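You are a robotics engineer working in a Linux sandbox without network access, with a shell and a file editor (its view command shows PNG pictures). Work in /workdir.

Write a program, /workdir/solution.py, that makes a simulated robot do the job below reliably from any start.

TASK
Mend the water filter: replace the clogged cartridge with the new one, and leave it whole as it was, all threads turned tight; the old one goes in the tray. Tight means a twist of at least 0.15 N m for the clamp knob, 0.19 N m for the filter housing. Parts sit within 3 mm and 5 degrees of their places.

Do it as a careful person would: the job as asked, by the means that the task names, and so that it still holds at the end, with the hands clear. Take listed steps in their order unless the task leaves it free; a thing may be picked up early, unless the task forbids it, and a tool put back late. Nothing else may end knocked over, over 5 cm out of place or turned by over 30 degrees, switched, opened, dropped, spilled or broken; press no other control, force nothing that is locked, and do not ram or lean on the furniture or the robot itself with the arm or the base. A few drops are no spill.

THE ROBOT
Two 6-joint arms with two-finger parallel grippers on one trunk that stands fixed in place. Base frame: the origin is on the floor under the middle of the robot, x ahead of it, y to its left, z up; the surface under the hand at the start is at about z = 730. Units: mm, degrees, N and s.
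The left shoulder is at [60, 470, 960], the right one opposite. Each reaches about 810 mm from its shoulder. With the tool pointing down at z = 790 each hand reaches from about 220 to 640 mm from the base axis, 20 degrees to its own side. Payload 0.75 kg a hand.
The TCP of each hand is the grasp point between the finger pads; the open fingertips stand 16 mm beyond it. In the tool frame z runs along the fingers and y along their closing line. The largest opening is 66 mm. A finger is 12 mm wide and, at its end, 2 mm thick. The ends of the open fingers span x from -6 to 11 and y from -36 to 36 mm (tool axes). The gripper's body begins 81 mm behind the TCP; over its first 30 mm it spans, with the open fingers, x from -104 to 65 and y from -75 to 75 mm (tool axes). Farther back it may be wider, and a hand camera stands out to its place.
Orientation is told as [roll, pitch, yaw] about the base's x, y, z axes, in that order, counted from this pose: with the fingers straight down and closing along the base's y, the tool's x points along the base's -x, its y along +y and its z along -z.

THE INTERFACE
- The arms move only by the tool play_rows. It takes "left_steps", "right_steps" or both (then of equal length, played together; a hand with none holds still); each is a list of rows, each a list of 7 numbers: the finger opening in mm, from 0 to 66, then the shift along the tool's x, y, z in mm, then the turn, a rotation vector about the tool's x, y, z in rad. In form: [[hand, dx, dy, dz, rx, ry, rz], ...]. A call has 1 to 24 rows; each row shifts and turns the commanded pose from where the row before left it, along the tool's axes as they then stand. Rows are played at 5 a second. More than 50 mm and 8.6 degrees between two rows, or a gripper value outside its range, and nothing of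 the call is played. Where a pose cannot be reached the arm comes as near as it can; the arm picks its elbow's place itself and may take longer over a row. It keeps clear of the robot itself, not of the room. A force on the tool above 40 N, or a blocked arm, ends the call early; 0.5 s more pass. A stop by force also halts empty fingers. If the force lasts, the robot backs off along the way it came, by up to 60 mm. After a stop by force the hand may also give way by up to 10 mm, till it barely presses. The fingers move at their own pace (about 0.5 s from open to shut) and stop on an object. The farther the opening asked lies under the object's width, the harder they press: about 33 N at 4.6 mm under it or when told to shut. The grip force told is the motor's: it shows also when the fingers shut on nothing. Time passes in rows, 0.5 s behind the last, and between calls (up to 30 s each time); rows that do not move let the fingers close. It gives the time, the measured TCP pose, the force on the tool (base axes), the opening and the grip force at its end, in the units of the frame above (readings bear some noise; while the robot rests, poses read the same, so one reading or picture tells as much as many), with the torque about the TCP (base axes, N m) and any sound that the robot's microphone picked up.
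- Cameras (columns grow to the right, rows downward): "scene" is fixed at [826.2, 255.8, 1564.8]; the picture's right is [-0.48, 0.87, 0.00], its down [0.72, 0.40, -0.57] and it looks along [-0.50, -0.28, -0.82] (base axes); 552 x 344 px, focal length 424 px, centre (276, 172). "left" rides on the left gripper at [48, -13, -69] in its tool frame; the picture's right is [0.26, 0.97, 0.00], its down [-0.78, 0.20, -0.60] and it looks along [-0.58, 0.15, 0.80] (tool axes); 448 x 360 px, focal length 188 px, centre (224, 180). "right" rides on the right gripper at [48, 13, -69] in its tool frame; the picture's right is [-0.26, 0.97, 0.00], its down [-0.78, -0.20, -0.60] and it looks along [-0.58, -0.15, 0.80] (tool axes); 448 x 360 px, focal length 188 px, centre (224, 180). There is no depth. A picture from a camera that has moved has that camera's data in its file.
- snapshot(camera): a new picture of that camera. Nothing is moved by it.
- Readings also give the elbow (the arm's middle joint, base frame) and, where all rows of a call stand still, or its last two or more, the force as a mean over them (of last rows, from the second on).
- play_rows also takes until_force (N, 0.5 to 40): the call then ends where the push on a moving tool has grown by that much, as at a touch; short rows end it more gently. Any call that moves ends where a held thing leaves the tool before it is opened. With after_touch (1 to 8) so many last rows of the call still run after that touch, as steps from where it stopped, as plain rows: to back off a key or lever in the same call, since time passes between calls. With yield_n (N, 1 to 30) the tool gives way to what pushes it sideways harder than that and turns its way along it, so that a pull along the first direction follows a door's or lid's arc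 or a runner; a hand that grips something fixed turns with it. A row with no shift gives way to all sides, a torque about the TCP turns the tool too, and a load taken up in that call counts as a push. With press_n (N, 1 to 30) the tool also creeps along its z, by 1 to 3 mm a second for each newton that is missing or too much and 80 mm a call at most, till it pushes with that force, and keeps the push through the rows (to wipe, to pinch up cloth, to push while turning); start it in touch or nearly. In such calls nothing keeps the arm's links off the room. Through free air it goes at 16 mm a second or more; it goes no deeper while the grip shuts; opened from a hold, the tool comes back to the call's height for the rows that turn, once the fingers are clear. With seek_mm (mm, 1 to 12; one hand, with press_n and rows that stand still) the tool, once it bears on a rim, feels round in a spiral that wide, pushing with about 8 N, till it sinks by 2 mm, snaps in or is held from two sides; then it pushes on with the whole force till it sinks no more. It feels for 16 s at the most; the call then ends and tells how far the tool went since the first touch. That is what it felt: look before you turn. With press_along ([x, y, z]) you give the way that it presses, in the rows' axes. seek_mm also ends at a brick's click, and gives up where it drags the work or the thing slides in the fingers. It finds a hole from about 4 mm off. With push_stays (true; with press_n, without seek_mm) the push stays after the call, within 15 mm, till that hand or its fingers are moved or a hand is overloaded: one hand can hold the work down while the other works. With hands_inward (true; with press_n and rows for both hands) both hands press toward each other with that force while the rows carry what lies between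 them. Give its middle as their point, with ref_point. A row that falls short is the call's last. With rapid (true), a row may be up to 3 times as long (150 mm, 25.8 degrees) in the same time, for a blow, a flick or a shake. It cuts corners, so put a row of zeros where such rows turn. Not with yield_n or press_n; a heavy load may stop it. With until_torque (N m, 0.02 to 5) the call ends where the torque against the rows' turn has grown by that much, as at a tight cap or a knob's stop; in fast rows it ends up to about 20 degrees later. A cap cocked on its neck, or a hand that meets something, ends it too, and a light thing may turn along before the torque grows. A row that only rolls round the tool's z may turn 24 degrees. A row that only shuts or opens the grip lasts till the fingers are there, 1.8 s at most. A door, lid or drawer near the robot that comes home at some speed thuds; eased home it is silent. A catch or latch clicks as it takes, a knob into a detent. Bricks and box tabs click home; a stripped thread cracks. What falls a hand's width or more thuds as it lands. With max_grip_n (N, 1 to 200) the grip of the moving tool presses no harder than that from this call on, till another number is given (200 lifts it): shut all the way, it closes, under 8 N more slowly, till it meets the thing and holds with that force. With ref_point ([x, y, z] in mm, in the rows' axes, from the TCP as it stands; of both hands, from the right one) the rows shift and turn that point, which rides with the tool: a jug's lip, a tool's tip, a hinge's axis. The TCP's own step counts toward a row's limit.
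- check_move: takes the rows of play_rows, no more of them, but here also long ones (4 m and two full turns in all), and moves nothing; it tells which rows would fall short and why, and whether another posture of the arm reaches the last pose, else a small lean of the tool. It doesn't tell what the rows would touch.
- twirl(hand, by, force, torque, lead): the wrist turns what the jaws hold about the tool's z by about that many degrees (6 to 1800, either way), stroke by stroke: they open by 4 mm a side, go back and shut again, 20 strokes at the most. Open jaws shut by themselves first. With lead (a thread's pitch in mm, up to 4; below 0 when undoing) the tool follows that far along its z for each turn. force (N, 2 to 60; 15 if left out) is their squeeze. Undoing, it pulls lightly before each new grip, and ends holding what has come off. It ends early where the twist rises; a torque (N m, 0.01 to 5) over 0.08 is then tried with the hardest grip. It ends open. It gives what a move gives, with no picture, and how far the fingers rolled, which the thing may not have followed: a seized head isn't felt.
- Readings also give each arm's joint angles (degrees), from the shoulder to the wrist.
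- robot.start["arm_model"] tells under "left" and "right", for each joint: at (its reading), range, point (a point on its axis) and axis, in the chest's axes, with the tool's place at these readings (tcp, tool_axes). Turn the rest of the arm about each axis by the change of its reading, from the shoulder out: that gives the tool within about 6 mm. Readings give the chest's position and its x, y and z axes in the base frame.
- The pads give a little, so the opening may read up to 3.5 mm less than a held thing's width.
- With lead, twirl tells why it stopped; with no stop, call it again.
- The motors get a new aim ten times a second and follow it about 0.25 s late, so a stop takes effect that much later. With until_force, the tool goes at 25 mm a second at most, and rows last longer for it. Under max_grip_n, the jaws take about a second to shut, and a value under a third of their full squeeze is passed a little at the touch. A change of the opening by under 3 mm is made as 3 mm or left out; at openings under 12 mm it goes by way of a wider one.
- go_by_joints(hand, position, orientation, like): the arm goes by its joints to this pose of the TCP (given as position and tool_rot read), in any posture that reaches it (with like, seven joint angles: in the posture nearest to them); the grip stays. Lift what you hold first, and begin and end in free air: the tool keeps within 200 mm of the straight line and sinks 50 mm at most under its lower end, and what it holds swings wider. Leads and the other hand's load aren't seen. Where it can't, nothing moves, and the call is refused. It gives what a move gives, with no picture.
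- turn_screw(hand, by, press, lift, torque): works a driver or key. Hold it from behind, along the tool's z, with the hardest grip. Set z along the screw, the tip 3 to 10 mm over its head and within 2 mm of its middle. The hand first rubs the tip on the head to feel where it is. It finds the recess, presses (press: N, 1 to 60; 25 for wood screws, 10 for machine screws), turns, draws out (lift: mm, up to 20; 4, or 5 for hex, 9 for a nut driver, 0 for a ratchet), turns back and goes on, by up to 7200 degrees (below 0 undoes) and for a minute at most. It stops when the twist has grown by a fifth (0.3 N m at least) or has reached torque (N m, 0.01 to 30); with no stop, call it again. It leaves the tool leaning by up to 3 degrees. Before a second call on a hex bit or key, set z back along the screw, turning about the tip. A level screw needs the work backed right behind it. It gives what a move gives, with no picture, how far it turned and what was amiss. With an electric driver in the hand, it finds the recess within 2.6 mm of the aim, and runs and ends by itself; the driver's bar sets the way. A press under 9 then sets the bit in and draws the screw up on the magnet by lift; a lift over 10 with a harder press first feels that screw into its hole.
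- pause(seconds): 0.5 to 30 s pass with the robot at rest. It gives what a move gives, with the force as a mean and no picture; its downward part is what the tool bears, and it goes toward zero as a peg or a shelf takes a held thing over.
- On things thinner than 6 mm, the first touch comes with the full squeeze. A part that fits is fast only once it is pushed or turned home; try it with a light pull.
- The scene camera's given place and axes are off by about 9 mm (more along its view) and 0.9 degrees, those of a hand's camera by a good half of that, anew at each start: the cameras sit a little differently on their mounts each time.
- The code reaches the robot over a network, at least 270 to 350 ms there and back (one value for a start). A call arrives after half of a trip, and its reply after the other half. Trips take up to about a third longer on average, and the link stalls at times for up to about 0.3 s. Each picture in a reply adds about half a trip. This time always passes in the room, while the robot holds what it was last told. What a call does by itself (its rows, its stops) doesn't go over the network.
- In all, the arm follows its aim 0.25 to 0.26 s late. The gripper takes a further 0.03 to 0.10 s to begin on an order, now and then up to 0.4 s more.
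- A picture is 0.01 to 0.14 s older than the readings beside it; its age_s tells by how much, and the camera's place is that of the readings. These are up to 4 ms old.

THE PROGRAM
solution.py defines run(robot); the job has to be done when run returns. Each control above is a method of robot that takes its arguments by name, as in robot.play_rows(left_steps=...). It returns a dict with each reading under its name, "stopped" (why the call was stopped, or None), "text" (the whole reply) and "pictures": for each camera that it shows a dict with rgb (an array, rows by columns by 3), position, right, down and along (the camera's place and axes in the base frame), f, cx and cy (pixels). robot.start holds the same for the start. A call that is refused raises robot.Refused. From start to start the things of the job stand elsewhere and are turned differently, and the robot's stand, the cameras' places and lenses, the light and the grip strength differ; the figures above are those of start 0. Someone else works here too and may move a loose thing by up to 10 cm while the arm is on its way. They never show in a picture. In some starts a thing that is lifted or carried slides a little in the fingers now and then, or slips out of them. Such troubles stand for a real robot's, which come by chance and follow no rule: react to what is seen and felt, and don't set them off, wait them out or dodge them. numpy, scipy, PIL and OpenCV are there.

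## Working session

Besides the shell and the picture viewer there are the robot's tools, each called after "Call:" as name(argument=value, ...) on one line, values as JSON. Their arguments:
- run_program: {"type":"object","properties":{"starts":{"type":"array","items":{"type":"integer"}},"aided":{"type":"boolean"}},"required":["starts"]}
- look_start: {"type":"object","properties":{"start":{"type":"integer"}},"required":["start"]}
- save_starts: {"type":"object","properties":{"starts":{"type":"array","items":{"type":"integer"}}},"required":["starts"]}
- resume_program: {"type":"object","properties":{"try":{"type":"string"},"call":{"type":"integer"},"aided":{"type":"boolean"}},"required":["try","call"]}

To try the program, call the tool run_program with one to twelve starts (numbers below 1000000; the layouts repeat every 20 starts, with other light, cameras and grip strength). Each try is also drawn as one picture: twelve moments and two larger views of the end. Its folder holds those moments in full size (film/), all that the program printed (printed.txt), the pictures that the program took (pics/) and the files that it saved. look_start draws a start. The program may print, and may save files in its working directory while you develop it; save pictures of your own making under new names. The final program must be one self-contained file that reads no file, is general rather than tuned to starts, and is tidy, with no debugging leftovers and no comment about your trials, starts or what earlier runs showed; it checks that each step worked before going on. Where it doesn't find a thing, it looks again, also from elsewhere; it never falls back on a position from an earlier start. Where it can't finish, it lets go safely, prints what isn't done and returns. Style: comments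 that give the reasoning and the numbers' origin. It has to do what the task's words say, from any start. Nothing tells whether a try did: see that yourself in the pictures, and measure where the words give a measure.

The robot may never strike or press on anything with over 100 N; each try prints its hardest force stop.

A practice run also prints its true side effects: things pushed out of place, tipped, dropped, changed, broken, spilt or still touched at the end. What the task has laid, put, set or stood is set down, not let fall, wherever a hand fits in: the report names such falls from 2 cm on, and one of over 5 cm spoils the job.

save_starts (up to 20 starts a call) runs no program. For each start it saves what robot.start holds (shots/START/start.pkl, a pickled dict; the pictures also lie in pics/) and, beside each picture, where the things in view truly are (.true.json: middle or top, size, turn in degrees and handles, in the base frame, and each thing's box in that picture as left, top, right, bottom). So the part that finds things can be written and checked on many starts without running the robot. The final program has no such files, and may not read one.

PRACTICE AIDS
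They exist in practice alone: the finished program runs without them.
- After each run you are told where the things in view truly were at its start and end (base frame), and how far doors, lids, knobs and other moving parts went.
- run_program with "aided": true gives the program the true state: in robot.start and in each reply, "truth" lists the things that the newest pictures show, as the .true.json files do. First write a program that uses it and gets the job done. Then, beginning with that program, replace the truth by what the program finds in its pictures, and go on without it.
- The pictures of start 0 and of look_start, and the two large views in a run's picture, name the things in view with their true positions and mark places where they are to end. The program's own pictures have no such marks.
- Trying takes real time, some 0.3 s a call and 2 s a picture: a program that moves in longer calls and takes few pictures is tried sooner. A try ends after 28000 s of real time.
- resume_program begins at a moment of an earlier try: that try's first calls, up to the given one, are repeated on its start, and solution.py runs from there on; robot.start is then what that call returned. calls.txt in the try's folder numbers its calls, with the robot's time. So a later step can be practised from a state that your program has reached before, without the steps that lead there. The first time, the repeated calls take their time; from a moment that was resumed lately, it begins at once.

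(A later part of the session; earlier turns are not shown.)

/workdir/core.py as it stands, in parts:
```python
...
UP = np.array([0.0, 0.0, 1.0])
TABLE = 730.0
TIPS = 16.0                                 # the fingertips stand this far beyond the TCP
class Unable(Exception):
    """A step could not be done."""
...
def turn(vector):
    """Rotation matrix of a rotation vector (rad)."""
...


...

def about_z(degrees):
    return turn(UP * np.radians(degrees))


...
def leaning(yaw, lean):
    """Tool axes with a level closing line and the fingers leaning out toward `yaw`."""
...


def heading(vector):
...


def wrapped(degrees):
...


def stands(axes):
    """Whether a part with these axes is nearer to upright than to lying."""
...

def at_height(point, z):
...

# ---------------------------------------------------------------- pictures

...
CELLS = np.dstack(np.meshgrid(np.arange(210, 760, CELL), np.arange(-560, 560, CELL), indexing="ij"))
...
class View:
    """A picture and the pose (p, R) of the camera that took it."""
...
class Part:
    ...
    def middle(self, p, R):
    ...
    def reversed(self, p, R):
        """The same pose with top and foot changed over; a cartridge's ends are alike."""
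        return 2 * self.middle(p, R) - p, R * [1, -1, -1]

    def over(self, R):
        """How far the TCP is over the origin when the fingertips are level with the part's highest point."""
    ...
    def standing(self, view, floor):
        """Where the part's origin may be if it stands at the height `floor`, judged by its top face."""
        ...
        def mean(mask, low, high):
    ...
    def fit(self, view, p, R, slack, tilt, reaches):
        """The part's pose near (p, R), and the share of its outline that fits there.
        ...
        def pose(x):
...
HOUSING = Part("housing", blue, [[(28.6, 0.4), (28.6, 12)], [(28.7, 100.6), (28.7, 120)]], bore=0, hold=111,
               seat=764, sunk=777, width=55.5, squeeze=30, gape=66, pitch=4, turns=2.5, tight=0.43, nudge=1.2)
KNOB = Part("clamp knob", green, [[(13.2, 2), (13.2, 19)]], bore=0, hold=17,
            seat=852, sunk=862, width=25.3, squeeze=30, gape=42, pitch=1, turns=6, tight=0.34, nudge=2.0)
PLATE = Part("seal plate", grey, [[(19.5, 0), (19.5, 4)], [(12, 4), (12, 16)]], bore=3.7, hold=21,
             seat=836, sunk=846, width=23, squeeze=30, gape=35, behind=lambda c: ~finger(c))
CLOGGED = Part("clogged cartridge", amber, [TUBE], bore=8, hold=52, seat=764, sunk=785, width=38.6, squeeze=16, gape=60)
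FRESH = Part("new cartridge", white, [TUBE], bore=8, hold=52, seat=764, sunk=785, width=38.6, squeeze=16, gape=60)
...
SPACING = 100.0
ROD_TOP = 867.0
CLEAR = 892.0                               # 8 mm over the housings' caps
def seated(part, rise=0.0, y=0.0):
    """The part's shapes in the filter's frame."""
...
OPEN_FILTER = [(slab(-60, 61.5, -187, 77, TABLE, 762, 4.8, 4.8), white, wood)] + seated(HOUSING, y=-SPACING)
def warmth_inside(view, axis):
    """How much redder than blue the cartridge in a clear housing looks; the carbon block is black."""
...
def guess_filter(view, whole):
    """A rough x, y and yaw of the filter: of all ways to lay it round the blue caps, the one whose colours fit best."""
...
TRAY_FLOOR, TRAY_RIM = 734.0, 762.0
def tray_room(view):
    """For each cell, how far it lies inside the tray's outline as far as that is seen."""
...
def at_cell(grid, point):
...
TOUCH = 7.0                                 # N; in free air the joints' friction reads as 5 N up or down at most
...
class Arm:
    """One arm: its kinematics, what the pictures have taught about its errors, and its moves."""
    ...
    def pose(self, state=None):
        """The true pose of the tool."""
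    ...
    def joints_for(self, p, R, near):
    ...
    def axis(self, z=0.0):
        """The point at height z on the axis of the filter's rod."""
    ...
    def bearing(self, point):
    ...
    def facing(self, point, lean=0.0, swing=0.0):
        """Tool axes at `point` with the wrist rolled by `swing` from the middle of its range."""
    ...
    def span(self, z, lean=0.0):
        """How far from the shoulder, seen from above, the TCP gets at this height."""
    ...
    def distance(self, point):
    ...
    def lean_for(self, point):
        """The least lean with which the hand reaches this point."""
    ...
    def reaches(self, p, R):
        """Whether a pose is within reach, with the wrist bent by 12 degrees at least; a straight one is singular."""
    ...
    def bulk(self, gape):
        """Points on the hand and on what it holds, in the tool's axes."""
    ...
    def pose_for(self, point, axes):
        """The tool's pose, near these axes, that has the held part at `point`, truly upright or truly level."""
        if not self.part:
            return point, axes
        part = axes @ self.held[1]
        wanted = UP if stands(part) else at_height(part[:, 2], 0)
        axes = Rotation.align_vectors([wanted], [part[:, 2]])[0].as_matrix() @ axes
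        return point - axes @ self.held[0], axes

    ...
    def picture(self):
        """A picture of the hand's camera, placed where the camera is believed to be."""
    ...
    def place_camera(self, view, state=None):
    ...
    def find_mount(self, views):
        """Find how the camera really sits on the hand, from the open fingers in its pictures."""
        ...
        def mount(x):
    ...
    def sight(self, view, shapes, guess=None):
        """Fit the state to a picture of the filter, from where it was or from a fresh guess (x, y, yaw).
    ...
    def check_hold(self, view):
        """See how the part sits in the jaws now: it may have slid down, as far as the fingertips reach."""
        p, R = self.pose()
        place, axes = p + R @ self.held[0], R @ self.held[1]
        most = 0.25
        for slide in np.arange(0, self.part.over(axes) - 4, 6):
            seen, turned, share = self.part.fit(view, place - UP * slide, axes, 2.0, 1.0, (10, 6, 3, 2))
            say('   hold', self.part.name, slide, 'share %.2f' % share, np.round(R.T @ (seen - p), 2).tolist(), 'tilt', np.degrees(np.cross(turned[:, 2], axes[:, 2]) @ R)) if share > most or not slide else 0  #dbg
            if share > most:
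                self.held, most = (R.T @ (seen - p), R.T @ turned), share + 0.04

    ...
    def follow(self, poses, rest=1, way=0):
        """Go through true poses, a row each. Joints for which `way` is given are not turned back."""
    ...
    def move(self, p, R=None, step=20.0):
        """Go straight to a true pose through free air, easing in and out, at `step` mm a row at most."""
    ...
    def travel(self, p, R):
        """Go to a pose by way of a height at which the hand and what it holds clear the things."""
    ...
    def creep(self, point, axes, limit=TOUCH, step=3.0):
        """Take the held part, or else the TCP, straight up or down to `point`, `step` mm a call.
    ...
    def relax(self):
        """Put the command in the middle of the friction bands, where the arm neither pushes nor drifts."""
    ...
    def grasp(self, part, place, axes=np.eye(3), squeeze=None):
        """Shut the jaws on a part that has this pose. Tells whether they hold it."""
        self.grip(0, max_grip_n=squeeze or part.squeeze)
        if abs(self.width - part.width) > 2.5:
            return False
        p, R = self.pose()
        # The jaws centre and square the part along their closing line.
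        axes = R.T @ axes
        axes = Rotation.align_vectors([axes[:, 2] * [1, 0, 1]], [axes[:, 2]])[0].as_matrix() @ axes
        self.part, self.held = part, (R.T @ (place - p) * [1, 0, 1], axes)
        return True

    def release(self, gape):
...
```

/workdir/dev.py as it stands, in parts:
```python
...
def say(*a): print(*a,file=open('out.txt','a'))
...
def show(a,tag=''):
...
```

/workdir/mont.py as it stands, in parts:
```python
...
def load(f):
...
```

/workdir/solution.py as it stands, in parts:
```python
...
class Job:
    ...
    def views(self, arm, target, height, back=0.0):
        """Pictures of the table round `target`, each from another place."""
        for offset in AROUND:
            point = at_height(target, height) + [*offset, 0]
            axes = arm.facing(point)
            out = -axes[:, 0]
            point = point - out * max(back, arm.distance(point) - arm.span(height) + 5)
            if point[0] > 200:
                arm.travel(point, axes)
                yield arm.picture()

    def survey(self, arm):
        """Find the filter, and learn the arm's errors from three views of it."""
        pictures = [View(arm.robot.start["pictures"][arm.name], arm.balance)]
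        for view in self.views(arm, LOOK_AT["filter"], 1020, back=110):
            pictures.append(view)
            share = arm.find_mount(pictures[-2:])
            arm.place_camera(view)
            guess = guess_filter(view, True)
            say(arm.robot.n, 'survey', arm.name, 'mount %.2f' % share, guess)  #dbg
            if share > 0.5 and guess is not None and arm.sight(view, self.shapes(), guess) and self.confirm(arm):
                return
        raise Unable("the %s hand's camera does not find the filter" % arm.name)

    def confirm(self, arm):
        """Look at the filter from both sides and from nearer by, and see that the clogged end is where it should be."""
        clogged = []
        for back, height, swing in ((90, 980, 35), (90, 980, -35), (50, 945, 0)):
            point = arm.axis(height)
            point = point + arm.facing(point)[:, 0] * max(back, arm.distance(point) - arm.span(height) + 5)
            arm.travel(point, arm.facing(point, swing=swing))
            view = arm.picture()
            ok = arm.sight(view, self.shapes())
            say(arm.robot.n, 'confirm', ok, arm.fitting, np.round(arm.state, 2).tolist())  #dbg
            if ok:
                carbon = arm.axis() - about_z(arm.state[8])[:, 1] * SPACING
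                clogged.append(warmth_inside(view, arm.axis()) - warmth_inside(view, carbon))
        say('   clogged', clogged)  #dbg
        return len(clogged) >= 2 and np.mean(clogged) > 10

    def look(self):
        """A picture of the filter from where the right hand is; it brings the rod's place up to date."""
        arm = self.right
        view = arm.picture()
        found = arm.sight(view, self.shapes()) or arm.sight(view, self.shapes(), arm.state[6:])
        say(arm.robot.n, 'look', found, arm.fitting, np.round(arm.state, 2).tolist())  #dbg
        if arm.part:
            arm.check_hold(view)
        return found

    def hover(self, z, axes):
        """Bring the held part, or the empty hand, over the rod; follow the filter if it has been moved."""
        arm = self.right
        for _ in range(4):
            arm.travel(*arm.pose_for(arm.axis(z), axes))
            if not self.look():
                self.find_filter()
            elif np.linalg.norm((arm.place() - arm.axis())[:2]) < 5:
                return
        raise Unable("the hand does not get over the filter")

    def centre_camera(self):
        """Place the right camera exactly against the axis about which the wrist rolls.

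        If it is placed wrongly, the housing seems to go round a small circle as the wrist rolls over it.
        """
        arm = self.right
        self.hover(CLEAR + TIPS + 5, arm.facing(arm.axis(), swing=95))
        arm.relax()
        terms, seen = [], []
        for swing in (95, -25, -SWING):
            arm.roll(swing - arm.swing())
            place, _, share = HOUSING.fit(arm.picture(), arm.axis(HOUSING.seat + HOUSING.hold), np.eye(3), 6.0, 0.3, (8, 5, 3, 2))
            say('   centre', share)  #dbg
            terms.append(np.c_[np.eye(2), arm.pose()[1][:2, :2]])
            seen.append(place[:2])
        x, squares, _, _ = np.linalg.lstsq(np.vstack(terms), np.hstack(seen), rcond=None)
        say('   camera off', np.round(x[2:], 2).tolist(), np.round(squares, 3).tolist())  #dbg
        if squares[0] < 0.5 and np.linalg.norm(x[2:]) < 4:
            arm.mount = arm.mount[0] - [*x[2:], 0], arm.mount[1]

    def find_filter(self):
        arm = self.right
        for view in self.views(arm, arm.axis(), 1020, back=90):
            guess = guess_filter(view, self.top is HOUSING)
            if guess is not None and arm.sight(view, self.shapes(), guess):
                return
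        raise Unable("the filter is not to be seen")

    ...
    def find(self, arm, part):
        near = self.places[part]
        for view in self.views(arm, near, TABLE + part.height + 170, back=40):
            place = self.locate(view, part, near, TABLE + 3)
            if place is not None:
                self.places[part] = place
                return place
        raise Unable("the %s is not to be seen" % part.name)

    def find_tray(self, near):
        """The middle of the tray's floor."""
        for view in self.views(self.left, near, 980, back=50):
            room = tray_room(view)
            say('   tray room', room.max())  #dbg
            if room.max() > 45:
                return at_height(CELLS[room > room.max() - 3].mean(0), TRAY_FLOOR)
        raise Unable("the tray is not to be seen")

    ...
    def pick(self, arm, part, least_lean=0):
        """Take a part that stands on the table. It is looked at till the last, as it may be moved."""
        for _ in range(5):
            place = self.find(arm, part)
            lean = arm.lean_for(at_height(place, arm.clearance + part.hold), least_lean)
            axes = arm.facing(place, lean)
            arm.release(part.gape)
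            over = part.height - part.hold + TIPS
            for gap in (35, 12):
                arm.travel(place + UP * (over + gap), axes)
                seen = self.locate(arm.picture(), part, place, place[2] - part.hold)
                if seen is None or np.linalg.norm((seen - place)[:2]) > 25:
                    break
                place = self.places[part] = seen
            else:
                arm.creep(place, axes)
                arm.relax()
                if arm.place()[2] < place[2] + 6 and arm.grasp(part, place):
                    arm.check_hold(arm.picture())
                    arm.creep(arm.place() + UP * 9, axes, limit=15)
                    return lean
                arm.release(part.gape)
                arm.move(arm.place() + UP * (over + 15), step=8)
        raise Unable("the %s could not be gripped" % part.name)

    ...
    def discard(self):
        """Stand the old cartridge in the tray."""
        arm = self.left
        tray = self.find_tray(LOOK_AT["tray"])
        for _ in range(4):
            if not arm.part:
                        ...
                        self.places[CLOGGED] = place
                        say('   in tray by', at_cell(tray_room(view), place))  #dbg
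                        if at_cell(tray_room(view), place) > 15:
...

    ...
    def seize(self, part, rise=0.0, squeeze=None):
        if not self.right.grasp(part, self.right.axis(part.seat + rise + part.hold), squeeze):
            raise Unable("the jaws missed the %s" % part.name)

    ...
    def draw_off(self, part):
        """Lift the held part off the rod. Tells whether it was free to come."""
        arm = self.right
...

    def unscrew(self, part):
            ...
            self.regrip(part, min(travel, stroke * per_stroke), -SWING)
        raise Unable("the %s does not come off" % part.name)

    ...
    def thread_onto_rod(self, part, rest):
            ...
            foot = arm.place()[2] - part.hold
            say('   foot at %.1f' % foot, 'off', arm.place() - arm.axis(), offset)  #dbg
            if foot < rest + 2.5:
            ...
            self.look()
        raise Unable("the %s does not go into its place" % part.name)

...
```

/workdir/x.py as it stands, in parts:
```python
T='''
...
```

```bash
cd /workdir && python3 - <<'EOF'
s=open('core.py').read()
s=s.replace('Rotation.align_vectors([wanted], [part[:, 2]])[0].as_matrix() @ axes','onto(part[:, 2], wanted) @ axes')
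s=s.replace('Rotation.align_vectors([axes[:, 2] * [1, 0, 1]], [axes[:, 2]])[0].as_matrix() @ axes','onto(axes[:, 2], axes[:, 2] * [1, 0, 1]) @ axes')
s=s.replace('''def about_z(degrees):''','''def onto(a, b):
    """The least rotation that takes the direction a to b."""
    normal = np.cross(a, b)
    size = np.linalg.norm(normal)
    return turn(normal / max(size, 1e-12) * np.arctan2(size, a @ b))


def about_z(degrees):''')
open('core.py','w').write(s)
EOF
cat > job.py <<'EOF'


# ---------------------------------------------------------------- the job

WORK_DISTANCE = 530.0       # from the right shoulder: up to here the upright hand can lift the housing clear
SWING = 145.0               # half a stroke; the wrist rolls 170 degrees either way
CLUTCH = 12.0               # N; so light a grip slips on a seated thread before it does harm
# Free table between the robot and the filter, far enough apart for the gripper's body. Both hands reach
# the cartridges' place. In its yard a hand has the reach and the room to stand a fallen cartridge up.
PARKING = {HOUSING: (330, -330), KNOB: (325, -175), PLATE: (320, -90), CLOGGED: (315, 10), FRESH: (315, 10)}
YARD = {"left": (320, 290), "right": (320, -490)}
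BESIDE = [(0, 0), (-50, 0), (0, -50), (0, 50), (-50, -50), (-50, 50)]       # if such a place is taken
REST = {"left": np.array([330.0, 330.0, 1000.0]), "right": np.array([330.0, -300.0, 1000.0])}
# Where things are looked for first: the filter before the robot, the others to its left.
LOOK_AT = {"filter": np.array([500.0, -80.0, 0.0]), "cartridge": np.array([500.0, 70.0, 790.0]),
           "tray": np.array([500.0, 230.0, 0.0])}
# Where to look from, relative to where a thing is expected: first at that place, then round it.
AROUND = [(0, 0), (-90, 0), (0, 110), (0, -110), (90, 0), (-90, 110), (-90, -110), (0, 220), (0, -220)]
# Aims round the rod's middle, closer together than the 1.6 mm of play that the seal plate has on it.
SEARCH = [(0, 0)] * 2 + [r * about_z(a)[:2, 0] for r, step in ((1.2, 60), (2.3, 30)) for a in range(0, 360, step)]
LEANS = range(0, 41, 5)
SWINGS = (0, -30, 30, -60, 60, -90, 90, -140, 140)


class Job:
    """The steps of the repair. Each works from the state kept here, so it can be taken up again after a mishap."""

    def __init__(self, robot):
        self.left, self.right = Arm(robot, "left"), Arm(robot, "right")
        self.active = self.right
        self.stack = [CLOGGED, PLATE, KNOB, HOUSING]            # the parts on the rod, from below
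        self.rise = 0.0                                         # how far the topmost is over its seat
        self.loose = {FRESH: (LOOK_AT["cartridge"], np.eye(3))}  # the other parts' poses, as last known
        self.home = None                                        # where the filter stood before it was drawn nearer

    # ---- finding things

    def shapes(self):
        """What is to be seen of the filter. The grey seal plate stands out too little to be of use."""
        top = [part for part in self.stack if part is not PLATE and part is not self.right.part][-1:]
        return OPEN_FILTER + [shape for part in top for shape in seated(part, self.rise * (part is self.stack[-1]))]

    def rest(self, arm):
        arm.travel(REST[arm.name], arm.facing(REST[arm.name]))

    def use(self, arm):
        """One hand works at a time, and the other keeps out of its way."""
        if arm is not self.active:
            self.rest(self.active)
            self.active = arm
        return arm

    def views(self, arm, target, height, back=0.0):
        """Pictures of the table round `target`, each from another place."""
        for offset in AROUND:
            point = at_height(target, height) + [*offset, 0]
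            axes = arm.facing(point)
            out = -axes[:, 0]
            point = point - out * max(back, arm.distance(point) - arm.span(height) + 5)
            if point[0] > 200 and arm.distance(point) > 200:
                arm.travel(point, axes)
                yield arm.picture()

    def survey(self, arm):
        """Find the filter, and learn the arm's errors from three views of it."""
        self.use(arm)
        pictures = [View(arm.robot.start["pictures"][arm.name], arm.balance)]
        for view in self.views(arm, LOOK_AT["filter"], 1020, back=110):
            pictures.append(view)
            share = arm.find_mount(pictures[-2:])
            arm.place_camera(view)
            guess = guess_filter(view, True)
            say(arm.robot.n, 'survey', arm.name, 'mount %.2f' % share, guess)  #dbg
            if share > 0.5 and guess is not None and arm.sight(view, self.shapes(), guess) and self.confirm(arm):
                return
        raise Unable("the %s hand's camera does not find the filter" % arm.name)

    def confirm(self, arm):
        """Look at the filter from both sides and from nearer by, and see that the clogged end is where it should be."""
        clogged = []
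        for back, height, swing in ((90, 980, 35), (90, 980, -35), (50, 945, 0)):
            point = arm.axis(height)
            point = point + arm.facing(point)[:, 0] * max(back, arm.distance(point) - arm.span(height) + 5)
            arm.travel(point, arm.facing(point, swing=swing))
            view = arm.picture()
            ok = arm.sight(view, self.shapes())
            say(arm.robot.n, 'confirm', ok, arm.fitting, np.round(arm.state, 2).tolist())  #dbg
            if ok:
                carbon = arm.axis() - about_z(arm.state[8])[:, 1] * SPACING
                clogged.append(warmth_inside(view, arm.axis()) - warmth_inside(view, carbon))
        say('   clogged', np.array(clogged))  #dbg
        return len(clogged) >= 2 and np.mean(clogged) > 10

    def look(self):
        """A picture of the filter from where the right hand is; it brings the rod's place up to date."""
        arm = self.right
        view = arm.picture()
        found = arm.sight(view, self.shapes()) or arm.sight(view, self.shapes(), arm.state[6:])
        say(arm.robot.n, 'look', found, arm.fitting, np.round(arm.state, 2).tolist())  #dbg
        if arm.part:
            arm.check_hold(view)
        return found

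    def measure_rise(self):
        """See how far the topmost part is over its seat, with the open jaws round it. Tells whether it was seen."""
        arm, part = self.right, self.stack[-1]
        view, most, rise = arm.picture(), 0.25, None
        for guess in (self.rise, 0.0, 5.0, 10.0, 15.0):
            seen, _, share = part.fit(view, arm.axis(part.seat + guess + part.hold), np.eye(3),
                                      np.array([0.7, 0.7, 5.0]), 0.3, (6, 4, 2, 2))
            if share > most:
                most, rise = share + 0.04, seen[2] - part.seat - part.hold
        say(arm.robot.n, 'rise', part.name, rise, 'share %.2f' % (most - 0.04))  #dbg
        if rise is not None:
            self.rise = rise
        return rise is not None

    def hover(self, z, axes):
        """Bring the held part, or the empty hand, over the rod; follow the filter if it has been moved."""
        arm = self.right
        for _ in range(4):
            arm.travel(*arm.pose_for(arm.axis(z), axes))
            if not self.look():
                self.find_filter()
            elif np.linalg.norm((arm.place() - arm.axis())[:2]) < 5 and arm.place()[2] > z - 8:
                return
        raise Unable("the hand does not get over the filter")

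    def centre_camera(self):
        """Place the right camera exactly against the axis about which the wrist rolls.

        If it is placed wrongly, the housing seems to go round a small circle as the wrist rolls over it.
        """
        arm = self.right
        self.hover(CLEAR + TIPS + 5, arm.facing(arm.axis(), swing=95))
        arm.relax()
        terms, seen = [], []
        for swing in (95, -25, -SWING):
            arm.roll(swing - arm.swing())
            place, _, share = HOUSING.fit(arm.picture(), arm.axis(HOUSING.seat + HOUSING.hold), np.eye(3), 6.0, 0.3, (8, 5, 3, 2))
            terms.append(np.c_[np.eye(2), arm.pose()[1][:2, :2]])
            seen.append(place[:2])
        x, squares, _, _ = np.linalg.lstsq(np.vstack(terms), np.hstack(seen), rcond=None)
        say('   camera off', np.round(x[2:], 2).tolist(), np.round(squares, 3).tolist())  #dbg
        if squares[0] < 0.5 and np.linalg.norm(x[2:]) < 4:
            arm.mount = arm.mount[0] - [*x[2:], 0], arm.mount[1]

    def find_filter(self):
        arm = self.right
        for view in self.views(arm, arm.axis(), 1020, back=90):
            guess = guess_filter(view, HOUSING in self.stack)
            if guess is not None and arm.sight(view, self.shapes(), guess):
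                return
        raise Unable("the filter is not to be seen")

    def locate(self, view, part):
        """Bring a loose part's pose up to date from a picture. Tells whether the part is in it."""
        last = self.loose[part]
        fits = [part.fit(view, p, np.eye(3), 6.0, 0.5, (8, 5, 3, 2)) for p in part.standing(view, TABLE + 3)]
        # It may stand on the table, the 8 mm board or the tray's floor; the carbon block's parts are higher.
        fits = [fit for fit in fits if abs(fit[0][2] - part.hold - TABLE - 3) < 18]
        if part in (FRESH, CLOGGED) and not any(share > 0.65 for _, _, share in fits):
            lying = [part.fit(view, p, R, 6.0, 6.0, (12, 8, 5, 3, 2)) for p, R in part.lying(view, TABLE + 3)]
            fits += [(p, R, share) for p, R, share in lying
                     if abs(part.middle(p, R)[2] - part.extent - TABLE - 6) < 18 and not stands(R)]
        say('   locate', part.name, [(np.round(p, 1).tolist(), np.round(R[:, 2], 2).tolist(), round(float(share), 2)) for p, R, share in fits])  #dbg
        p, R, share = max(fits, key=lambda fit: fit[2], default=(*last, 0))
        if share < 0.45:
            return False
        self.loose[part] = (p, np.eye(3)) if stands(R) else part.reversed(p, R) if R[:, 2] @ last[1][:, 2] < 0 else (p, R)
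        return True

    def find(self, arm, part):
        """Look for a loose part, with the other hand too if need be. Gives the picture that shows it."""
        for arm in (arm, self.left if arm is self.right else self.right):
            # At this height the fingers pass over the tap.
            for view in self.views(self.use(arm), self.loose[part][0], max(950, TABLE + part.height + 170), back=40):
                if self.locate(view, part):
                    return view
        raise Unable("the %s is not to be seen" % part.name)

    def find_tray(self, near):
        """The middle of the tray's floor."""
        for view in self.views(self.left, near, 980, back=50):
            room = tray_room(view)
            say('   tray room', room.max(), CELLS[room > room.max() - 3].mean(0))  #dbg
            if room.max() > 45:
                return at_height(CELLS[room > room.max() - 3].mean(0), TRAY_FLOOR)
        raise Unable("the tray is not to be seen")

    # ---- taking up and setting down

    def room(self, arm, part, p, R):
        """How well a tool pose suits: its distance from the other things, up to 8 mm, if it is within reach."""
        if not (arm.reaches(p, R) and arm.reaches(at_height(p, arm.clearance + part.hold), R)):
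            return -np.inf
        frame = about_z(self.right.state[8])
        # Each thing is a box (middle, half sizes) widened by a radius, with the height of its top.
        things = [(self.right.axis() + frame[:, 1] * y, frame, half, radius, top) for y, half, radius, top in
                  [(-55, (56, 127), 5, 764), (-SPACING, (0, 0), 29, 884), (-200, (0, 40), 8, 926),
                   (0, (0, 0), 20 if self.stack else 3, ROD_TOP)]]
        for other, (place, axes) in self.loose.items():
            if other is not part:
                radius = other.extent if stands(axes) else np.hypot(other.extent, other.height / 2)
                things.append((other.middle(place, axes), frame, (0, 0), radius, place[2] + other.over(axes) - TIPS))
        points = arm.bulk(part.gape) @ R.T + p
        return min(8.0, *(np.maximum(np.linalg.norm(np.maximum(abs((points - middle) @ axes)[:, :2] - half, 0), axis=1)
                                     - radius, points[:, 2] - top).min() for middle, axes, half, radius, top in things))

    def plan(self, arm, part, leans):
        """The next grip on a loose part, on its way into the hand `arm`.

        Gives the hand, the part's pose, the tool's axes, and what is then to be done with the part.
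        """
        place, axes = self.loose[part]
        nearer = min(self.left, self.right, key=lambda hand: hand.distance(place))
        if stands(axes):
            options = [(hand, (place, axes), hand.facing(place, lean, swing), action)
                       for hand, allowed, action in ((arm, leans, None), (nearer, LEANS, self.park))
                       for lean in allowed for swing in SWINGS if lean == 0 or abs(swing) <= 60]
        else:
            ends = [(p, R) for p, R in ((place, axes), part.reversed(place, axes))
                    if abs(wrapped(heading(R[:, 2]) - nearer.bearing(p))) < 100]
            options = [(nearer, (p, R), turn(R[:, 2] * np.radians(roll)) @ leaning(heading(R[:, 2]), lean), action)
                       for lean, rolls, action in [(-30, [0], self.stand_up)]
                       + [(lean, [0, 15, -15], self.lay_down) for lean in (0, 15, 30, -15)]
                       for roll in rolls for p, R in ends]
        rooms = [self.room(hand, part, pose[0], tool) for hand, pose, tool, _ in options]
        k = int(np.argmax(rooms)); say('   plan', part.name, options[k][0].name, 'option', k, 'room %.1f' % rooms[k], options[k][3] and options[k][3].__name__)  #dbg
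        # The hand's bulk is a box with empty corners, so a small overlap with it may yet be free.
        if max(rooms) < -20:
            raise Unable("no hand can get at the %s" % part.name)
        return options[np.argmax(rooms)]

    def pick(self, arm, part, axes):
        """Take a loose part, which is looked at till the last, as it may be moved. Tells whether it is held."""
        place, lie = self.loose[part]
        arm.release(part.gape)
        for gap in (35, 12):
            arm.travel(place + UP * (part.over(lie) + gap), axes)
            if not self.locate(arm.picture(), part):
                return False
            (place, lie), (before, lay) = self.loose[part], (place, lie)
            if np.linalg.norm((place - before)[:2]) > 25 or lie[:, 2] @ lay[:, 2] < 0.95:
                return False
            if not stands(lie):
                axes = about_z(heading(lie[:, 2]) - heading(lay[:, 2])) @ axes
        # A lying cartridge's axis is but 20 mm over the table, and the fingertips are to stay off that.
        aim = place + UP * (0 if stands(lie) else 5)
        arm.creep(aim, axes, step=4)
        arm.relax()
        if arm.place()[2] < aim[2] + 6 and arm.grasp(part, place, lie):
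            arm.check_hold(arm.picture())
            arm.creep(arm.place() + UP * 9, axes, limit=15)
            return True
        arm.release(part.gape)
        arm.move(arm.place() + UP * (part.over(lie) + 15), step=8)
        return False

    def fetch(self, arm, part, leans=(0,)):
        """Get a loose part upright into this hand, with one of these leans, wherever and however it lies."""
        for _ in range(12):
            place = self.loose[part][0]
            self.find(min(self.left, self.right, key=lambda hand: hand.distance(place) - 60 * (hand is arm)), part)
            hand, self.loose[part], axes, action = self.plan(arm, part, leans)
            # Each hand has errors of its own, so it aims by what it has seen itself.
            if hand is not self.active:
                self.find(hand, part)
                hand, self.loose[part], axes, action = self.plan(arm, part, leans)
            if self.pick(self.use(hand), part, axes):
                if action is None:
                    return
                action(hand)
        raise Unable("the %s could not be gripped" % part.name)

    def set_down(self, arm, spots, floor=TABLE, lean=0, swings=SWINGS[:5]):
        """Lower the held part onto the first of these spots that is free, and let go."""
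        part = arm.part
        spots = list(spots)
        while spots:
            options = [(k, arm.facing(at_height(spot, 0), lean, swing)) for k, spot in enumerate(spots) for swing in swings]
            lie = options[0][1] @ arm.held[1]
            z = floor + (part.hold if stands(lie) else part.extent)
            rooms = [self.room(arm, part, *arm.pose_for(at_height(spots[k], z), axes)) for k, axes in options]
            if max(rooms) < -20:
                break
            k, axes = options[np.argmax(rooms)]
            say('   set down', part.name, spots[k], 'option', np.argmax(rooms), 'room %.1f' % max(rooms))  #dbg
            place = at_height(spots.pop(k), z)
            arm.travel(*arm.pose_for(place + UP * 55, axes))
            arm.check_hold(arm.picture())
            arm.move(*arm.pose_for(place + UP * 25, axes), step=8)
            # It may have slid unseen, but a touch more than 22 mm early is one on the tray's rim or the filter.
            if not arm.creep(place - UP * 18, axes, step=3.5) and arm.place()[2] < z + 22:
                arm.relax()
                lie = arm.pose()[1] @ arm.held[1]
                self.loose[part] = at_height(arm.place(), z), np.eye(3) if stands(lie) else lie
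                self.let_go(arm, part, lie)
                return
        raise Unable("there is no room to set the %s down" % part.name)

    def let_go(self, arm, part, lie=np.eye(3)):
        arm.release(part.gape)
        arm.move(arm.place() + UP * (part.over(lie) + 15), step=8)

    def park(self, arm):
        self.set_down(arm, np.add(PARKING[arm.part], BESIDE))

    def lay_down(self, arm):
        """Lay a lying cartridge where the hand can take it with any lean."""
        swing = wrapped(heading(-arm.pose()[1][:, 0]) - arm.bearing(arm.place()))
        self.set_down(arm, np.add(YARD[arm.name], BESIDE), swings=[swing, 0, -60, 60])

    def stand_up(self, arm):
        """Stand a cartridge up by tipping the hand from a lean of -30 degrees to one of 60.

        The hand leans to the side, since leaning outward would straighten the wrist.
        """
        side = 1 if wrapped(heading(-arm.pose()[1][:, 0]) - arm.bearing(arm.place())) > 0 else -1
        self.set_down(arm, np.add(YARD[arm.name], BESIDE), lean=60, swings=[80 * side])
        self.rest(arm)

    def in_tray(self):
        view = self.find(self.left, CLOGGED)
        say('   in tray by', at_cell(tray_room(view), CLOGGED.middle(*self.loose[CLOGGED])))  #dbg
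        return at_cell(tray_room(view), CLOGGED.middle(*self.loose[CLOGGED])) > 15

    def discard(self):
        """Stand the old cartridge in the tray."""
        arm = self.use(self.left)
        tray = self.find_tray(LOOK_AT["tray"])
        if np.linalg.norm((self.loose[CLOGGED][0] - tray)[:2]) < 120 and self.in_tray():
            return
        # The lean leaves 60 mm of reach to spare, should the tray be moved meanwhile.
        least = arm.lean_for(at_height(tray, arm.clearance + CLOGGED.hold) - 60 * arm.facing(tray)[:, 0])
        self.fetch(arm, CLOGGED, [lean for lean in LEANS if lean >= least])
        # With the cartridge in the way the tray is seen less well, so a small difference counts by half.
        seen = self.find_tray(tray)
        self.set_down(arm, [seen if np.linalg.norm(seen - tray) > 30 else (seen + tray) / 2], TRAY_FLOOR)
        if not self.in_tray():
            raise Unable("the clogged cartridge is not in the tray")

    # ---- work on the filter

    def take_hold(self, swing=0.0, squeeze=None):
        """Grip the topmost part in the filter, with the wrist rolled to `swing`."""
        arm, part = self.use(self.right), self.stack[-1]
        arm.release(part.gape)
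        z = part.seat + self.rise + part.hold
        axes = arm.facing(arm.axis(), swing=swing)
        if np.linalg.norm(arm.place() - arm.axis(z)) < 12:
            arm.roll(swing - arm.swing())
            self.look()
        else:
            self.hover(max(z + part.over(np.eye(3)), ROD_TOP + 6) + 12, axes)
        off = arm.place() - arm.axis(z)
        say('   off', off)  #dbg
        # A grip much off the axis walks the loose filter about. Stiction allows no small correction, only a hop.
        if np.linalg.norm(off[:2]) > 1.8 or abs(off[2]) > 3:
            if off[2] < 12:
                arm.move(arm.axis(z + 12), axes, step=8)
            arm.creep(arm.axis(z), axes)
            arm.relax()
        if arm.place()[2] > z + 6 or not arm.grasp(part, arm.axis(z), squeeze=squeeze):
            raise Unable("the jaws missed the %s" % part.name)

    def draw_off(self):
        """Lift the held part off the rod. Tells whether it was free to come."""
        arm, part = self.right, self.right.part
        axes = arm.pose()[1]
        if not arm.creep(arm.place() + UP * 12, axes, limit=11 if part.pitch else 25):
            arm.relax()
            return False
        arm.creep(arm.axis(ROD_TOP + 7 + part.hold), axes, limit=20, step=5)
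        self.stack.pop()
        self.rise = 0.0
        return True

    def take_out(self, part):
        """Take the topmost part out of the filter and stand it on the table."""
        arm = self.right
        stroke = part.pitch * 2 * SWING / 360
        for count in range(1, 16):
            if part not in self.stack:
                return
            self.take_hold(-SWING if part.pitch else 0)
            if part.pitch:
                arm.roll(2 * SWING, rise=stroke)
                show(arm, 'undo %d' % count)  #dbg
                self.rise += stroke
            # The jaws lose a little of each stroke, so the first pull comes a third of a turn late.
            free = self.rise >= part.thread + part.pitch / 3
            self.rise = min(self.rise, part.thread)
            if free and self.draw_off():
                self.park(arm)
        raise Unable("the %s does not come off" % part.name)

    def thread_onto_rod(self):
        """Lower the held part onto its seat or the start of its thread; where it meets a rim, try beside."""
        arm, part = self.right, self.right.part
        # With the wrist rolled so, neither the part nor a finger hides the carbon block's housing.
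        axes = arm.facing(arm.axis(), swing=-15)
        self.hover(CLEAR + part.hold, axes)
        arm.creep(arm.axis(part.sunk + 18 + part.hold), axes, step=5)
        for offset in SEARCH:
            self.look()
            spot = arm.axis() + [*offset, 0]
            arm.creep(at_height(spot, part.seat + part.thread + part.hold - 6), axes, limit=12 if part is FRESH else TOUCH)
            foot = arm.place()[2] - part.hold
            say('   foot at %.1f' % foot, 'off', arm.place() - arm.axis(), offset)  #dbg
            if foot < part.sunk:
                arm.relax()
                arm.release(part.gape)
                self.stack.append(part)
                self.rise = max(part.thread, foot - part.seat) if part is not PLATE else 0.0
                del self.loose[part]
                return
            arm.creep(at_height(spot, foot + part.hold + 12), axes, limit=20, step=4)
        raise Unable("the %s does not go into its place" % part.name)

    def settle(self):
        """See that the cartridge is down on its seat; if it is wedged, press it on with a twist to and fro."""
        arm = self.right
        for _ in range(4):
            if self.measure_rise() and self.rise < 2.5:
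                self.rise = 0.0
                return
            self.take_hold(-15)
            arm.creep(arm.axis(FRESH.seat + FRESH.hold - 8), arm.pose()[1], limit=15)
            arm.roll(25)
            arm.roll(-25)
            arm.relax()
            arm.release(FRESH.gape)
        raise Unable("the new cartridge does not go down onto its seat")

    def tighten(self):
        """Turn the held part on in nudges, reading the twist at rest. Tells whether it got tight.

        After some 40 degrees of slipping, the jaws would begin to walk off it.
        """
        arm, part = self.right, self.right.part
        before = np.clip(arm.twist, 0, 0.15)
        for _ in range(int(40 / part.nudge)):
            arm.roll(-part.nudge)
            say('   twist %.2f' % arm.twist, 'swing %.1f' % arm.swing(), arm.width, arm.force, arm.reply.get('heard') or '')  #dbg
            if arm.twist - before >= part.tight:
                return True
        return False

    def screw_on(self):
        """Run the topmost part down its thread with a light grip, then tighten it with a firm one."""
        arm, part = self.right, self.stack[-1]
        stroke = part.pitch * 2 * SWING / 360
        for _ in range(int(part.thread / stroke) + 7):
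            self.take_hold(SWING, CLUTCH)
            stopped = arm.roll(-2 * SWING, rise=-stroke, until_torque=0.08)
            show(arm, 'stroke')  #dbg
            self.rise = max(0.0, self.rise - stroke * (SWING - arm.swing()) / (2 * SWING))
            if not stopped and self.rise > 0:
                continue
            arm.release(part.gape)
            self.measure_rise()
            if stopped and self.rise > 1.5:
                # It binds before its seat, so it is cocked: back off and start afresh.
                self.take_hold(-SWING)
                arm.roll(2 * SWING, rise=stroke)
                self.rise = min(part.thread, self.rise + stroke)
            elif stopped:
                self.rise = 0.0
                for _ in range(2):
                    self.take_hold(20, squeeze=60)
                    if self.tighten():
                        return
        raise Unable("the %s does not get tight" % part.name)

    def put_in(self, part):
        arm = self.right
        if part not in self.stack:
            self.fetch(arm, part)
            self.thread_onto_rod()
        elif arm.place()[2] > part.seat + self.rise + part.hold + 12:
            self.take_hold()
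            arm.release(part.gape)
        if part is FRESH:
            self.settle()
        if part.pitch:
            self.screw_on()
        self.let_go(arm, part)

    def grip_cap(self, farthest):
        """Grip the housing with a lean that lets the hand go as far as to this point."""
        arm = self.use(self.right)
        z = HOUSING.seat + HOUSING.hold
        axes = arm.facing((arm.axis() + farthest) / 2, arm.lean_for(at_height(farthest, z + 50)))
        arm.release(HOUSING.gape)
        self.hover(z + 45, axes)
        arm.creep(arm.axis(z), axes, step=4)
        arm.relax()
        if not arm.grasp(HOUSING, arm.axis(z), squeeze=60):
            raise Unable("the jaws missed the housing")

    def slide(self, target):
        """Slide the filter by its housing till the rod stands at `target`.

        The soft arm trails by up to 30 mm, so the aim moves on by what is still missing. A slight lift
        eases the friction, which would else come near the 40 N at which the arm stops.
        """
        arm = self.right
        aim, axes = arm.pose()
        start, rod = arm.place(), arm.axis()
        for _ in range(25):
            missing = target - arm.axis()
            if np.linalg.norm(missing) < 5:
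                break
            step = missing * min(0.8, 25 / np.linalg.norm(missing)) + UP * np.clip((arm.force[2] + 4) / 4, -1, 1)
            arm.follow([(aim + step * share, axes) for share in np.linspace(0, 1, 8)[1:]], rest=0)
            show(arm, 'slide')  #dbg
            aim = aim + step
            arm.state[6:8] = (rod + arm.place() - start)[:2]
        arm.relax()

    def draw_near(self):
        """Bring the filter to where the upright hand can work on it."""
        arm = self.right
        for _ in range(3):
            if arm.distance(arm.axis()) < WORK_DISTANCE + 8:
                return self.centre_camera()
            self.grip_cap(arm.axis())
            if self.home is None:
                self.home = arm.axis()
            # Along its length only: a pull across it would twist the housing and tip the base.
            line = arm.axis() + np.arange(-200, 200)[:, None] * about_z(arm.state[8])[:, 1]
            self.slide(min(line, key=lambda p: max(arm.distance(p), WORK_DISTANCE - 3) + 0.01 * np.linalg.norm(p - arm.axis())))
            self.let_go(arm, HOUSING)
            if not self.look():
                self.find_filter()
        raise Unable("the filter does not come within reach")

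    def slide_home(self):
        """Slide the filter back. That may ease the housing, so it is tightened once more."""
        if self.home is not None:
            self.grip_cap(self.home)
            self.slide(self.home)
            if not self.tighten():
                raise Unable("the housing does not get tight")
            self.let_go(self.right, HOUSING)

    def begin(self):
        self.survey(self.left)
        self.survey(self.right)
        self.left.clearance = 835.0         # from here on it passes over nothing higher than a cartridge

    # ---- mishaps

    def recover(self, trouble):
        """Empty the hand, and find out where a part that has slipped is now."""
        arm = self.active
        if isinstance(trouble, Lost):
            self.trace(trouble.arm, trouble.part)
        elif arm.part and arm.part not in self.stack:
            self.set_down(arm, np.vstack([np.add(PARKING[arm.part], BESIDE), np.add(YARD[arm.name], BESIDE)]))
        else:
            arm.relax()
            arm.release(max(arm.opening, 66.0 if arm.part is None else arm.part.gape))
        arm = self.active
        if arm.place()[2] < CLEAR + TIPS:
            arm.move(at_height(arm.place(), CLEAR + TIPS), step=10)

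    def trace(self, arm, part):
        """A part that slipped over the rod may sit on it, which the jaws can feel; else it has to be looked for."""
        under = at_height(arm.place(), TABLE + part.hold)
        arm.release(part.gape)
        if part not in self.stack and arm is self.right and np.linalg.norm((under - arm.axis())[:2]) < 40:
            self.stack.append(part)
            self.rise = part.thread
        if part in self.stack:
            try:
                self.take_hold()
                self.loose.pop(part, None)
                return self.let_go(arm, part)
            except Unable:
                self.stack.remove(part)
                self.rise = 0.0
                self.let_go(arm, part)
        self.loose[part] = under, np.eye(3)
        self.find(arm, part)

    def attempt(self, step, *parts):
        """Do a step, taking it up again after each mishap, of which it may have three."""
        trouble = None
        for _ in range(4):
            try:
                if trouble:
                    self.recover(trouble)
                return step(*parts)
            except Unable as error:
                print("Mishap:", error)
                say('MISHAP', error, self.active.robot.n)  #dbg
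                trouble = error
        raise trouble

    def withdraw(self):
        """Leave both hands empty and clear of the things, as far as that can be done."""
        for step in (lambda: self.recover(None), lambda: self.rest(self.active)):
            try:
                step()
            except (Unable, self.active.robot.Refused) as error:
                print("While withdrawing:", error)


def steps(job):
    return [("find the filter", job.begin),
            ("draw the filter within reach", job.draw_near),
            *[("take the %s out" % part.name, job.take_out, part) for part in (HOUSING, KNOB, PLATE, CLOGGED)],
            ("put the clogged cartridge in the tray", job.discard),
            *[("put the %s in" % part.name, job.put_in, part) for part in (FRESH, PLATE, KNOB, HOUSING)],
            ("slide the filter back", job.slide_home)]
EOF
```

```text
(no output)
```

```bash
cd /workdir && python3 - <<'EOF'
s=open('job.py').read()
def rep(a,b):
    global s
    assert s.count(a)==1,a
    s=s.replace(a,b)
rep(" if part is not PLATE and part is not self.right.part][-1:]"," if part is not PLATE][-1:]")
rep("limit=11 if part.pitch else 25","limit=11")
rep('''        before = np.clip(arm.twist, 0, 0.15)
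''','')
rep("if arm.twist - before >= part.tight:","if arm.twist >= part.tight:")
rep('''        elif arm.place()[2] > part.seat + self.rise + part.hold + 12:
            self.take_hold()
            arm.release(part.gape)
''','')
rep("arm.release(max(arm.opening, 66.0 if arm.part is None else arm.part.gape))","arm.release(HOUSING.gape)")
i=s.index("        aim, axes = arm.pose()\n        start, rod"); j=s.index("        arm.relax()\n\n    def draw_near")
s=s[:i]+'''        aim, axes = arm.pose()
        start, rod = arm.place(), arm.axis()
        way = (target - rod) / np.linalg.norm(target - rod)
        for _ in range(15):
            missing = (target - arm.axis()) @ way
            if missing < 4:
                break
            step = way * min(25, missing) + UP * np.clip((arm.force[2] + 2) / 4, -1, 1)
            arm.follow([(aim + step * share, axes) for share in np.linspace(0, 1, 8)[1:]], rest=0)
            show(arm, 'slide')  #dbg
            aim = aim + step
            arm.state[6:8] = (rod + arm.place() - start)[:2]
'''+s[j:]
open('job.py','w').write(s)
EOF
cat > an20.py <<'EOF'
import pickle,numpy as np
exec(open('core.py').read()+open('job.py').read())
def say(*a): pass
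np.set_printoptions(precision=1,suppress=True,linewidth=200)
class R_:
    start=pickle.load(open('shots/4/start.pkl','rb')); Refused=Exception
job=Job(R_()); job.right.state[6:]=[477,-135,0]; job.left.clearance=835; job.stack=[]
job.loose={HOUSING:(np.array([330,-330,841.]),np.eye(3)),KNOB:(np.array([325,-175,747.]),np.eye(3)),PLATE:(np.array([320,-90,751.]),np.eye(3))}
def follow(self,poses,rest=1,way=0):
    for p,R in poses:
        q=self.joints_for(p,R,self.q); self.log.append(np.r_[q,abs(q-self.q).max()]); self.q=q
    return self.q
Arm.follow=follow; Arm.retrack=lambda s:None
for xy in ((371,-77),(256,-14),(400,40),(380,-200),(420,150),(320,290),(320,-490),(560,60)):
  for h in range(0,180,30):
    R=about_z(h)@turn([0,np.pi/2,0]); job.loose[FRESH]=(np.array([*xy,750.]),R)
    try: hand,(p,R),axes,action=job.plan(job.right,FRESH,(0,))
    except Unable as e: print(xy,h,e); continue
    a=hand; a.log=[]; a.part=None; a.q=a.q0; job.rest(a); a.log=[]
    a.travel(p+UP*70,axes); a.move(p+UP*5,axes)
    tp,tR=a.pose(); a.part=FRESH; a.held=(tR.T@(p-tp),tR.T@R); rm=job.room(a,FRESH,tp,tR)
    sw=wrapped(heading(-tR[:,0])-a.bearing(p)); spot=at_height(YARD[a.name],0)
    if action.__name__=='stand_up': ax=a.facing(spot,60,80*(1 if sw>0 else -1)); z=782
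    else: ax=a.facing(spot,0,sw); z=750
    P,RR=a.pose_for(at_height(spot,z),ax); r2=job.room(a,FRESH,P,RR)
    a.travel(P+UP*55,RR); a.move(P,RR); a.part=None; a.move(P+UP*50); job.rest(a)
    L=np.array(a.log); print(xy,h,a.name[0],action.__name__,'sw %.0f room %.0f %.0f'%(sw,rm,r2),'min',L.min(0)[:6],'max',L.max(0),'bend %.0f'%abs(L[:,4]).min())
EOF
python3 an20.py
```

```text
(371, -77) 0 r lay_down sw -52 room -13 8 min [  5.6 -18.7  78.9 -50.6  17.1  -0. ] max [ 56.6  41.7 146.1  -0.   77.6 110.1   6.6] bend 17
(371, -77) 30 r lay_down sw -22 room -13 8 min [ -4.4 -13.7  67.6  -0.   23.3  -0. ] max [ 51.6  45.6 140.2   0.   81.7  31.1   3.4] bend 23
(371, -77) 60 r lay_down sw 8 room 4 8 min [ -4.7 -13.7  70.3 -18.6  23.3  -8.7] max [ 57.5  45.6 140.2  -0.   79.6   9.3   3.4] bend 23
(371, -77) 90 r lay_down sw 34 room 3 8 min [  0.9  -7.3  63.8 -22.7  40.8 -26.8] max [ 59.6  49.6 130.6  -0.   87.9  -0.    3.3] bend 41
(371, -77) 120 r stand_up sw 68 room 2 8 min [ -41.7  -20.4   51.8  -25.8   51.3 -166.9] max [ 61.4  56.9 139.9  56.8 101.1  -0.   12.8] bend 51
(371, -77) 150 r lay_down sw 98 room -5 8 min [ -4.4 -13.7  67.6  -0.1  23.2 -98.4] max [ 51.6  45.6 140.2  -0.   81.7  -0.    6.5] bend 23
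(256, -14) 0 r stand_up sw -67 room 8 8 min [ 32.2 -13.6  53.1 -56.8  66.5  -0. ] max [ 57.   56.4 135.   25.4 101.3 166.9   8.8] bend 66
(256, -14) 30 r lay_down sw -37 room 8 8 min [ -4.4 -14.8  69.4  -0.   23.3  -0. ] max [ 66.7  44.8 140.2   0.1  81.   49.2   3.5] bend 23
(256, -14) 60 r lay_down sw -7 room 8 8 min [ -4.4 -14.8  69.4  -0.   23.3  -0. ] max [ 66.7  44.8 140.2   0.   81.   19.2   3.5] bend 23
(256, -14) 90 r lay_down sw 23 room 8 8 min [ -4.4 -14.8  69.4  -0.1  23.3 -23.3] max [ 66.7  44.8 140.2  -0.   81.   -0.    3.5] bend 23
(256, -14) 120 r stand_up sw 53 room 8 8 min [ -41.7  -20.4   42.5  -22.3   48.3 -166.9] max [ 74.9  60.5 140.7  56.8 110.6  -0.   12.8] bend 48
(256, -14) 150 r stand_up sw 83 room 8 8 min [ -41.7  -20.4   64.7  -30.9   45.3 -166.9] max [ 77.8  51.5 140.7  56.8  89.9  -0.   12.8] bend 45
(400, 40) 0 l lay_down sw 52 room 8 8 min [27.4 -9.  54.7  0.  29.6 -0. ] max [ 51.7  54.4 128.3   0.1  81.1  53.9   5. ] bend 30
(400, 40) 30 l stand_up sw 82 room 8 8 min [ 27.4 -12.5  44.8 -59.5  54.2  -0. ] max [ 66.2  63.  132.9  28.9  92.9 159.4  13.5] bend 54
(400, 40) 60 l lay_down sw -65 room 8 8 min [ 27.4  -9.   48.   -0.1  29.6 -65.3] max [ 54.7  57.3 128.3   0.   84.2  -0.    5.8] bend 30
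(400, 40) 90 l lay_down sw -36 room 8 8 min [ 27.4  -9.   39.5  -0.1  29.7 -36.4] max [ 53.6  60.7 128.3   0.   88.3  -0.    5.6] bend 30
(400, 40) 120 l lay_down sw -8 room 8 8 min [ 27.4  -9.   39.5 -15.9  29.7  -8.2] max [ 57.2  61.9 128.2   0.   86.9   6.3   5.4] bend 30
(400, 40) 150 l lay_down sw 20 room 8 8 min [27.4 -9.  35.9  0.  29.7 -0. ] max [ 50.5  62.1 128.3   0.   90.   22.8   5.8] bend 30
(380, -200) 0 r lay_down sw -40 room -5 8 min [  14.8  -24.4  108.8 -106.7   24.5   -0. ] max [ 50.8  30.1 153.6  -0.   77.6 164.1  10.1] bend 24
(380, -200) 30 r lay_down sw -6 room 4 -inf min [ -3.3 -23.5 104.1 -72.5   2.   -0. ] max [ 48.9  31.3 150.8  -0.   77.6  79.5  29. ] bend 2
(380, -200) 60 r lay_down sw 16 room 4 8 min [ -2.   -7.3  84.5 -20.1  42.5 -12.5] max [ 48.3  40.4 129.4   0.3  86.    2.6   3.8] bend 43
(380, -200) 90 r lay_down sw 50 room -0 7 min [ -4.6 -13.6 103.5 -23.3  23.3 -50. ] max [ 45.2  30.2 140.   -0.   77.6  -0.    4. ] bend 23
(380, -200) 120 r stand_up sw 80 room -5 8 min [ -41.7  -20.4   88.2  -32.2   54.4 -166.9] max [ 52.9  41.1 139.9  56.8  85.9  -0.   12.8] bend 54
(380, -200) 150 r lay_down sw -75 room -5 8 min [ 17.9 -14.3 108.8 -73.5  27.4  -0. ] max [ 48.   31.9 141.5  -0.   77.6 150.7  10.8] bend 27
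(420, 150) 0 l stand_up sw 42 room 8 8 min [ 27.4 -12.5  51.3 -59.5  54.2  -0. ] max [ 66.2  60.1 132.9  17.2 104.6 159.4  13.5] bend 54
(420, 150) 30 l stand_up sw 72 room 8 8 min [ 27.4 -12.5  68.6 -59.5  54.2  -0. ] max [ 66.2  52.3 132.9  27.2  87.7 159.4  13.5] bend 54
(420, 150) 60 l stand_up sw -75 room 8 8 min [   3.1  -11.8   67.6  -28.2   56.2 -159.5] max [ 55.9  52.7 131.9  59.5  86.9  -0.   12. ] bend 56
(420, 150) 90 l stand_up sw -46 room 8 8 min [   3.1  -11.8   40.3  -19.2   56.2 -159.5] max [ 51.4  64.9 131.9  59.5 108.5  -0.   12. ] bend 56
(420, 150) 120 l lay_down sw -17 room 8 8 min [ 27.4  -9.   70.1  -0.   29.7 -17.3] max [ 42.8  47.4 128.3   0.   77.4  -0.    4.7] bend 30
(420, 150) 150 l lay_down sw 11 room 8 8 min [27.4 -9.  69.7  0.  29.7 -0. ] max [ 40.9  47.6 128.3   0.   77.4  11.6   4.7] bend 30
(320, 290) 0 l stand_up sw 35 room 8 8 min [ 26.6 -12.5 104.8 -59.5  54.2  -0. ] max [ 66.2  37.3 132.9  14.3  84.1 159.4  13.5] bend 54
(320, 290) 30 l stand_up sw 65 room 8 8 min [ 20.6 -12.5 111.7 -59.5  54.2  -0. ] max [ 66.2  37.3 132.9  27.9  78.2 159.4  13.5] bend 54
(320, 290) 60 l stand_up sw 95 room 8 8 min [ 16.8 -12.5 111.7 -59.5  43.3  -0. ] max [ 66.2  37.3 132.9  45.3  78.2 159.4  13.5] bend 43
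(320, 290) 90 l stand_up sw -51 room 8 8 min [   3.1  -11.8  103.9  -21.1   56.2 -159.5] max [ 50.2  37.3 131.9  59.5  81.4  -0.   12. ] bend 56
(320, 290) 120 l stand_up sw -23 room 8 8 min [   3.1  -11.8   95.2   -9.4   56.2 -159.5] max [ 42.1  40.1 131.9  59.5  89.2  -0.   12. ] bend 56
(320, 290) 150 l stand_up sw 4 room 8 8 min [ 27.4 -12.5  92.7 -59.5  54.2  -0. ] max [ 66.2  41.2 132.9   1.7  91.4 159.4  13.5] bend 54
(320, -490) 0 r stand_up sw 4 room 8 8 min [ -41.7  -20.4  108.8   -1.8   55.8 -166.9] max [ 32.2  34.5 139.9  56.8  93.4  -0.   12.8] bend 56
(320, -490) 30 r stand_up sw 34 room 8 8 min [ -41.7  -20.4  108.8  -14.5   55.8 -166.9] max [ 32.2  34.5 139.9  56.8  90.3  -0.   12.8] bend 56
(320, -490) 60 r lay_down sw 64 room 8 8 min [ -4.4 -12.1 108.8  -0.1  23.2 -64.4] max [ 32.2  16.6 140.2  -0.   77.6  -0.    5.8] bend 23
(320, -490) 90 r stand_up sw -79 room 8 8 min [-30.3 -14.7 108.8 -56.8  45.7  -0. ] max [ 40.7  34.5 135.   37.1  85.9 166.9   8.8] bend 46
(320, -490) 120 r stand_up sw -50 room 8 8 min [-22.4 -13.6 108.8 -56.8  56.4  -0. ] max [ 40.7  34.5 135.   21.5  87.7 166.9   9.6] bend 56
(320, -490) 150 r stand_up sw -23 room 8 8 min [-12.9 -13.6 104.7 -56.8  63.3  -0. ] max [ 40.7  34.5 135.    9.5  93.8 166.9  10. ] bend 63
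(560, 60) 0 l lay_down sw 43 room 8 8 min [ 27.4  -9.1  40.5 -38.9  18.5  -0. ] max [ 42.1  62.6 135.8   3.8  77.4  87.1   6. ] bend 19
(560, 60) 30 l lay_down sw 78 room 8 8 min [ 27.4  -9.9  43.2 -50.7  39.9  -0. ] max [ 52.9  64.7 129.2   0.   77.4 140.1  11.3] bend 40
(560, 60) 60 no hand can get at the new cartridge
(560, 60) 90 l lay_down sw -57 room 8 8 min [  16.9  -10.2   46.6    0.    30.7 -140.6] max [ 36.9  63.2 137.   70.8  77.4  -0.   10.9] bend 31
(560, 60) 120 l lay_down sw -28 room 8 8 min [  22.8  -11.3   47.7   -5.4   18.8 -154.8] max [ 41.2  62.7 145.8 117.   77.4  -0.   10.6] bend 19
(560, 60) 150 l lay_down sw 9 room 8 8 min [  27.4  -11.9   38.8 -159.7    6.4   -0. ] max [ 40.4  65.5 149.    0.   77.4 171.9  24.5] bend 6
```

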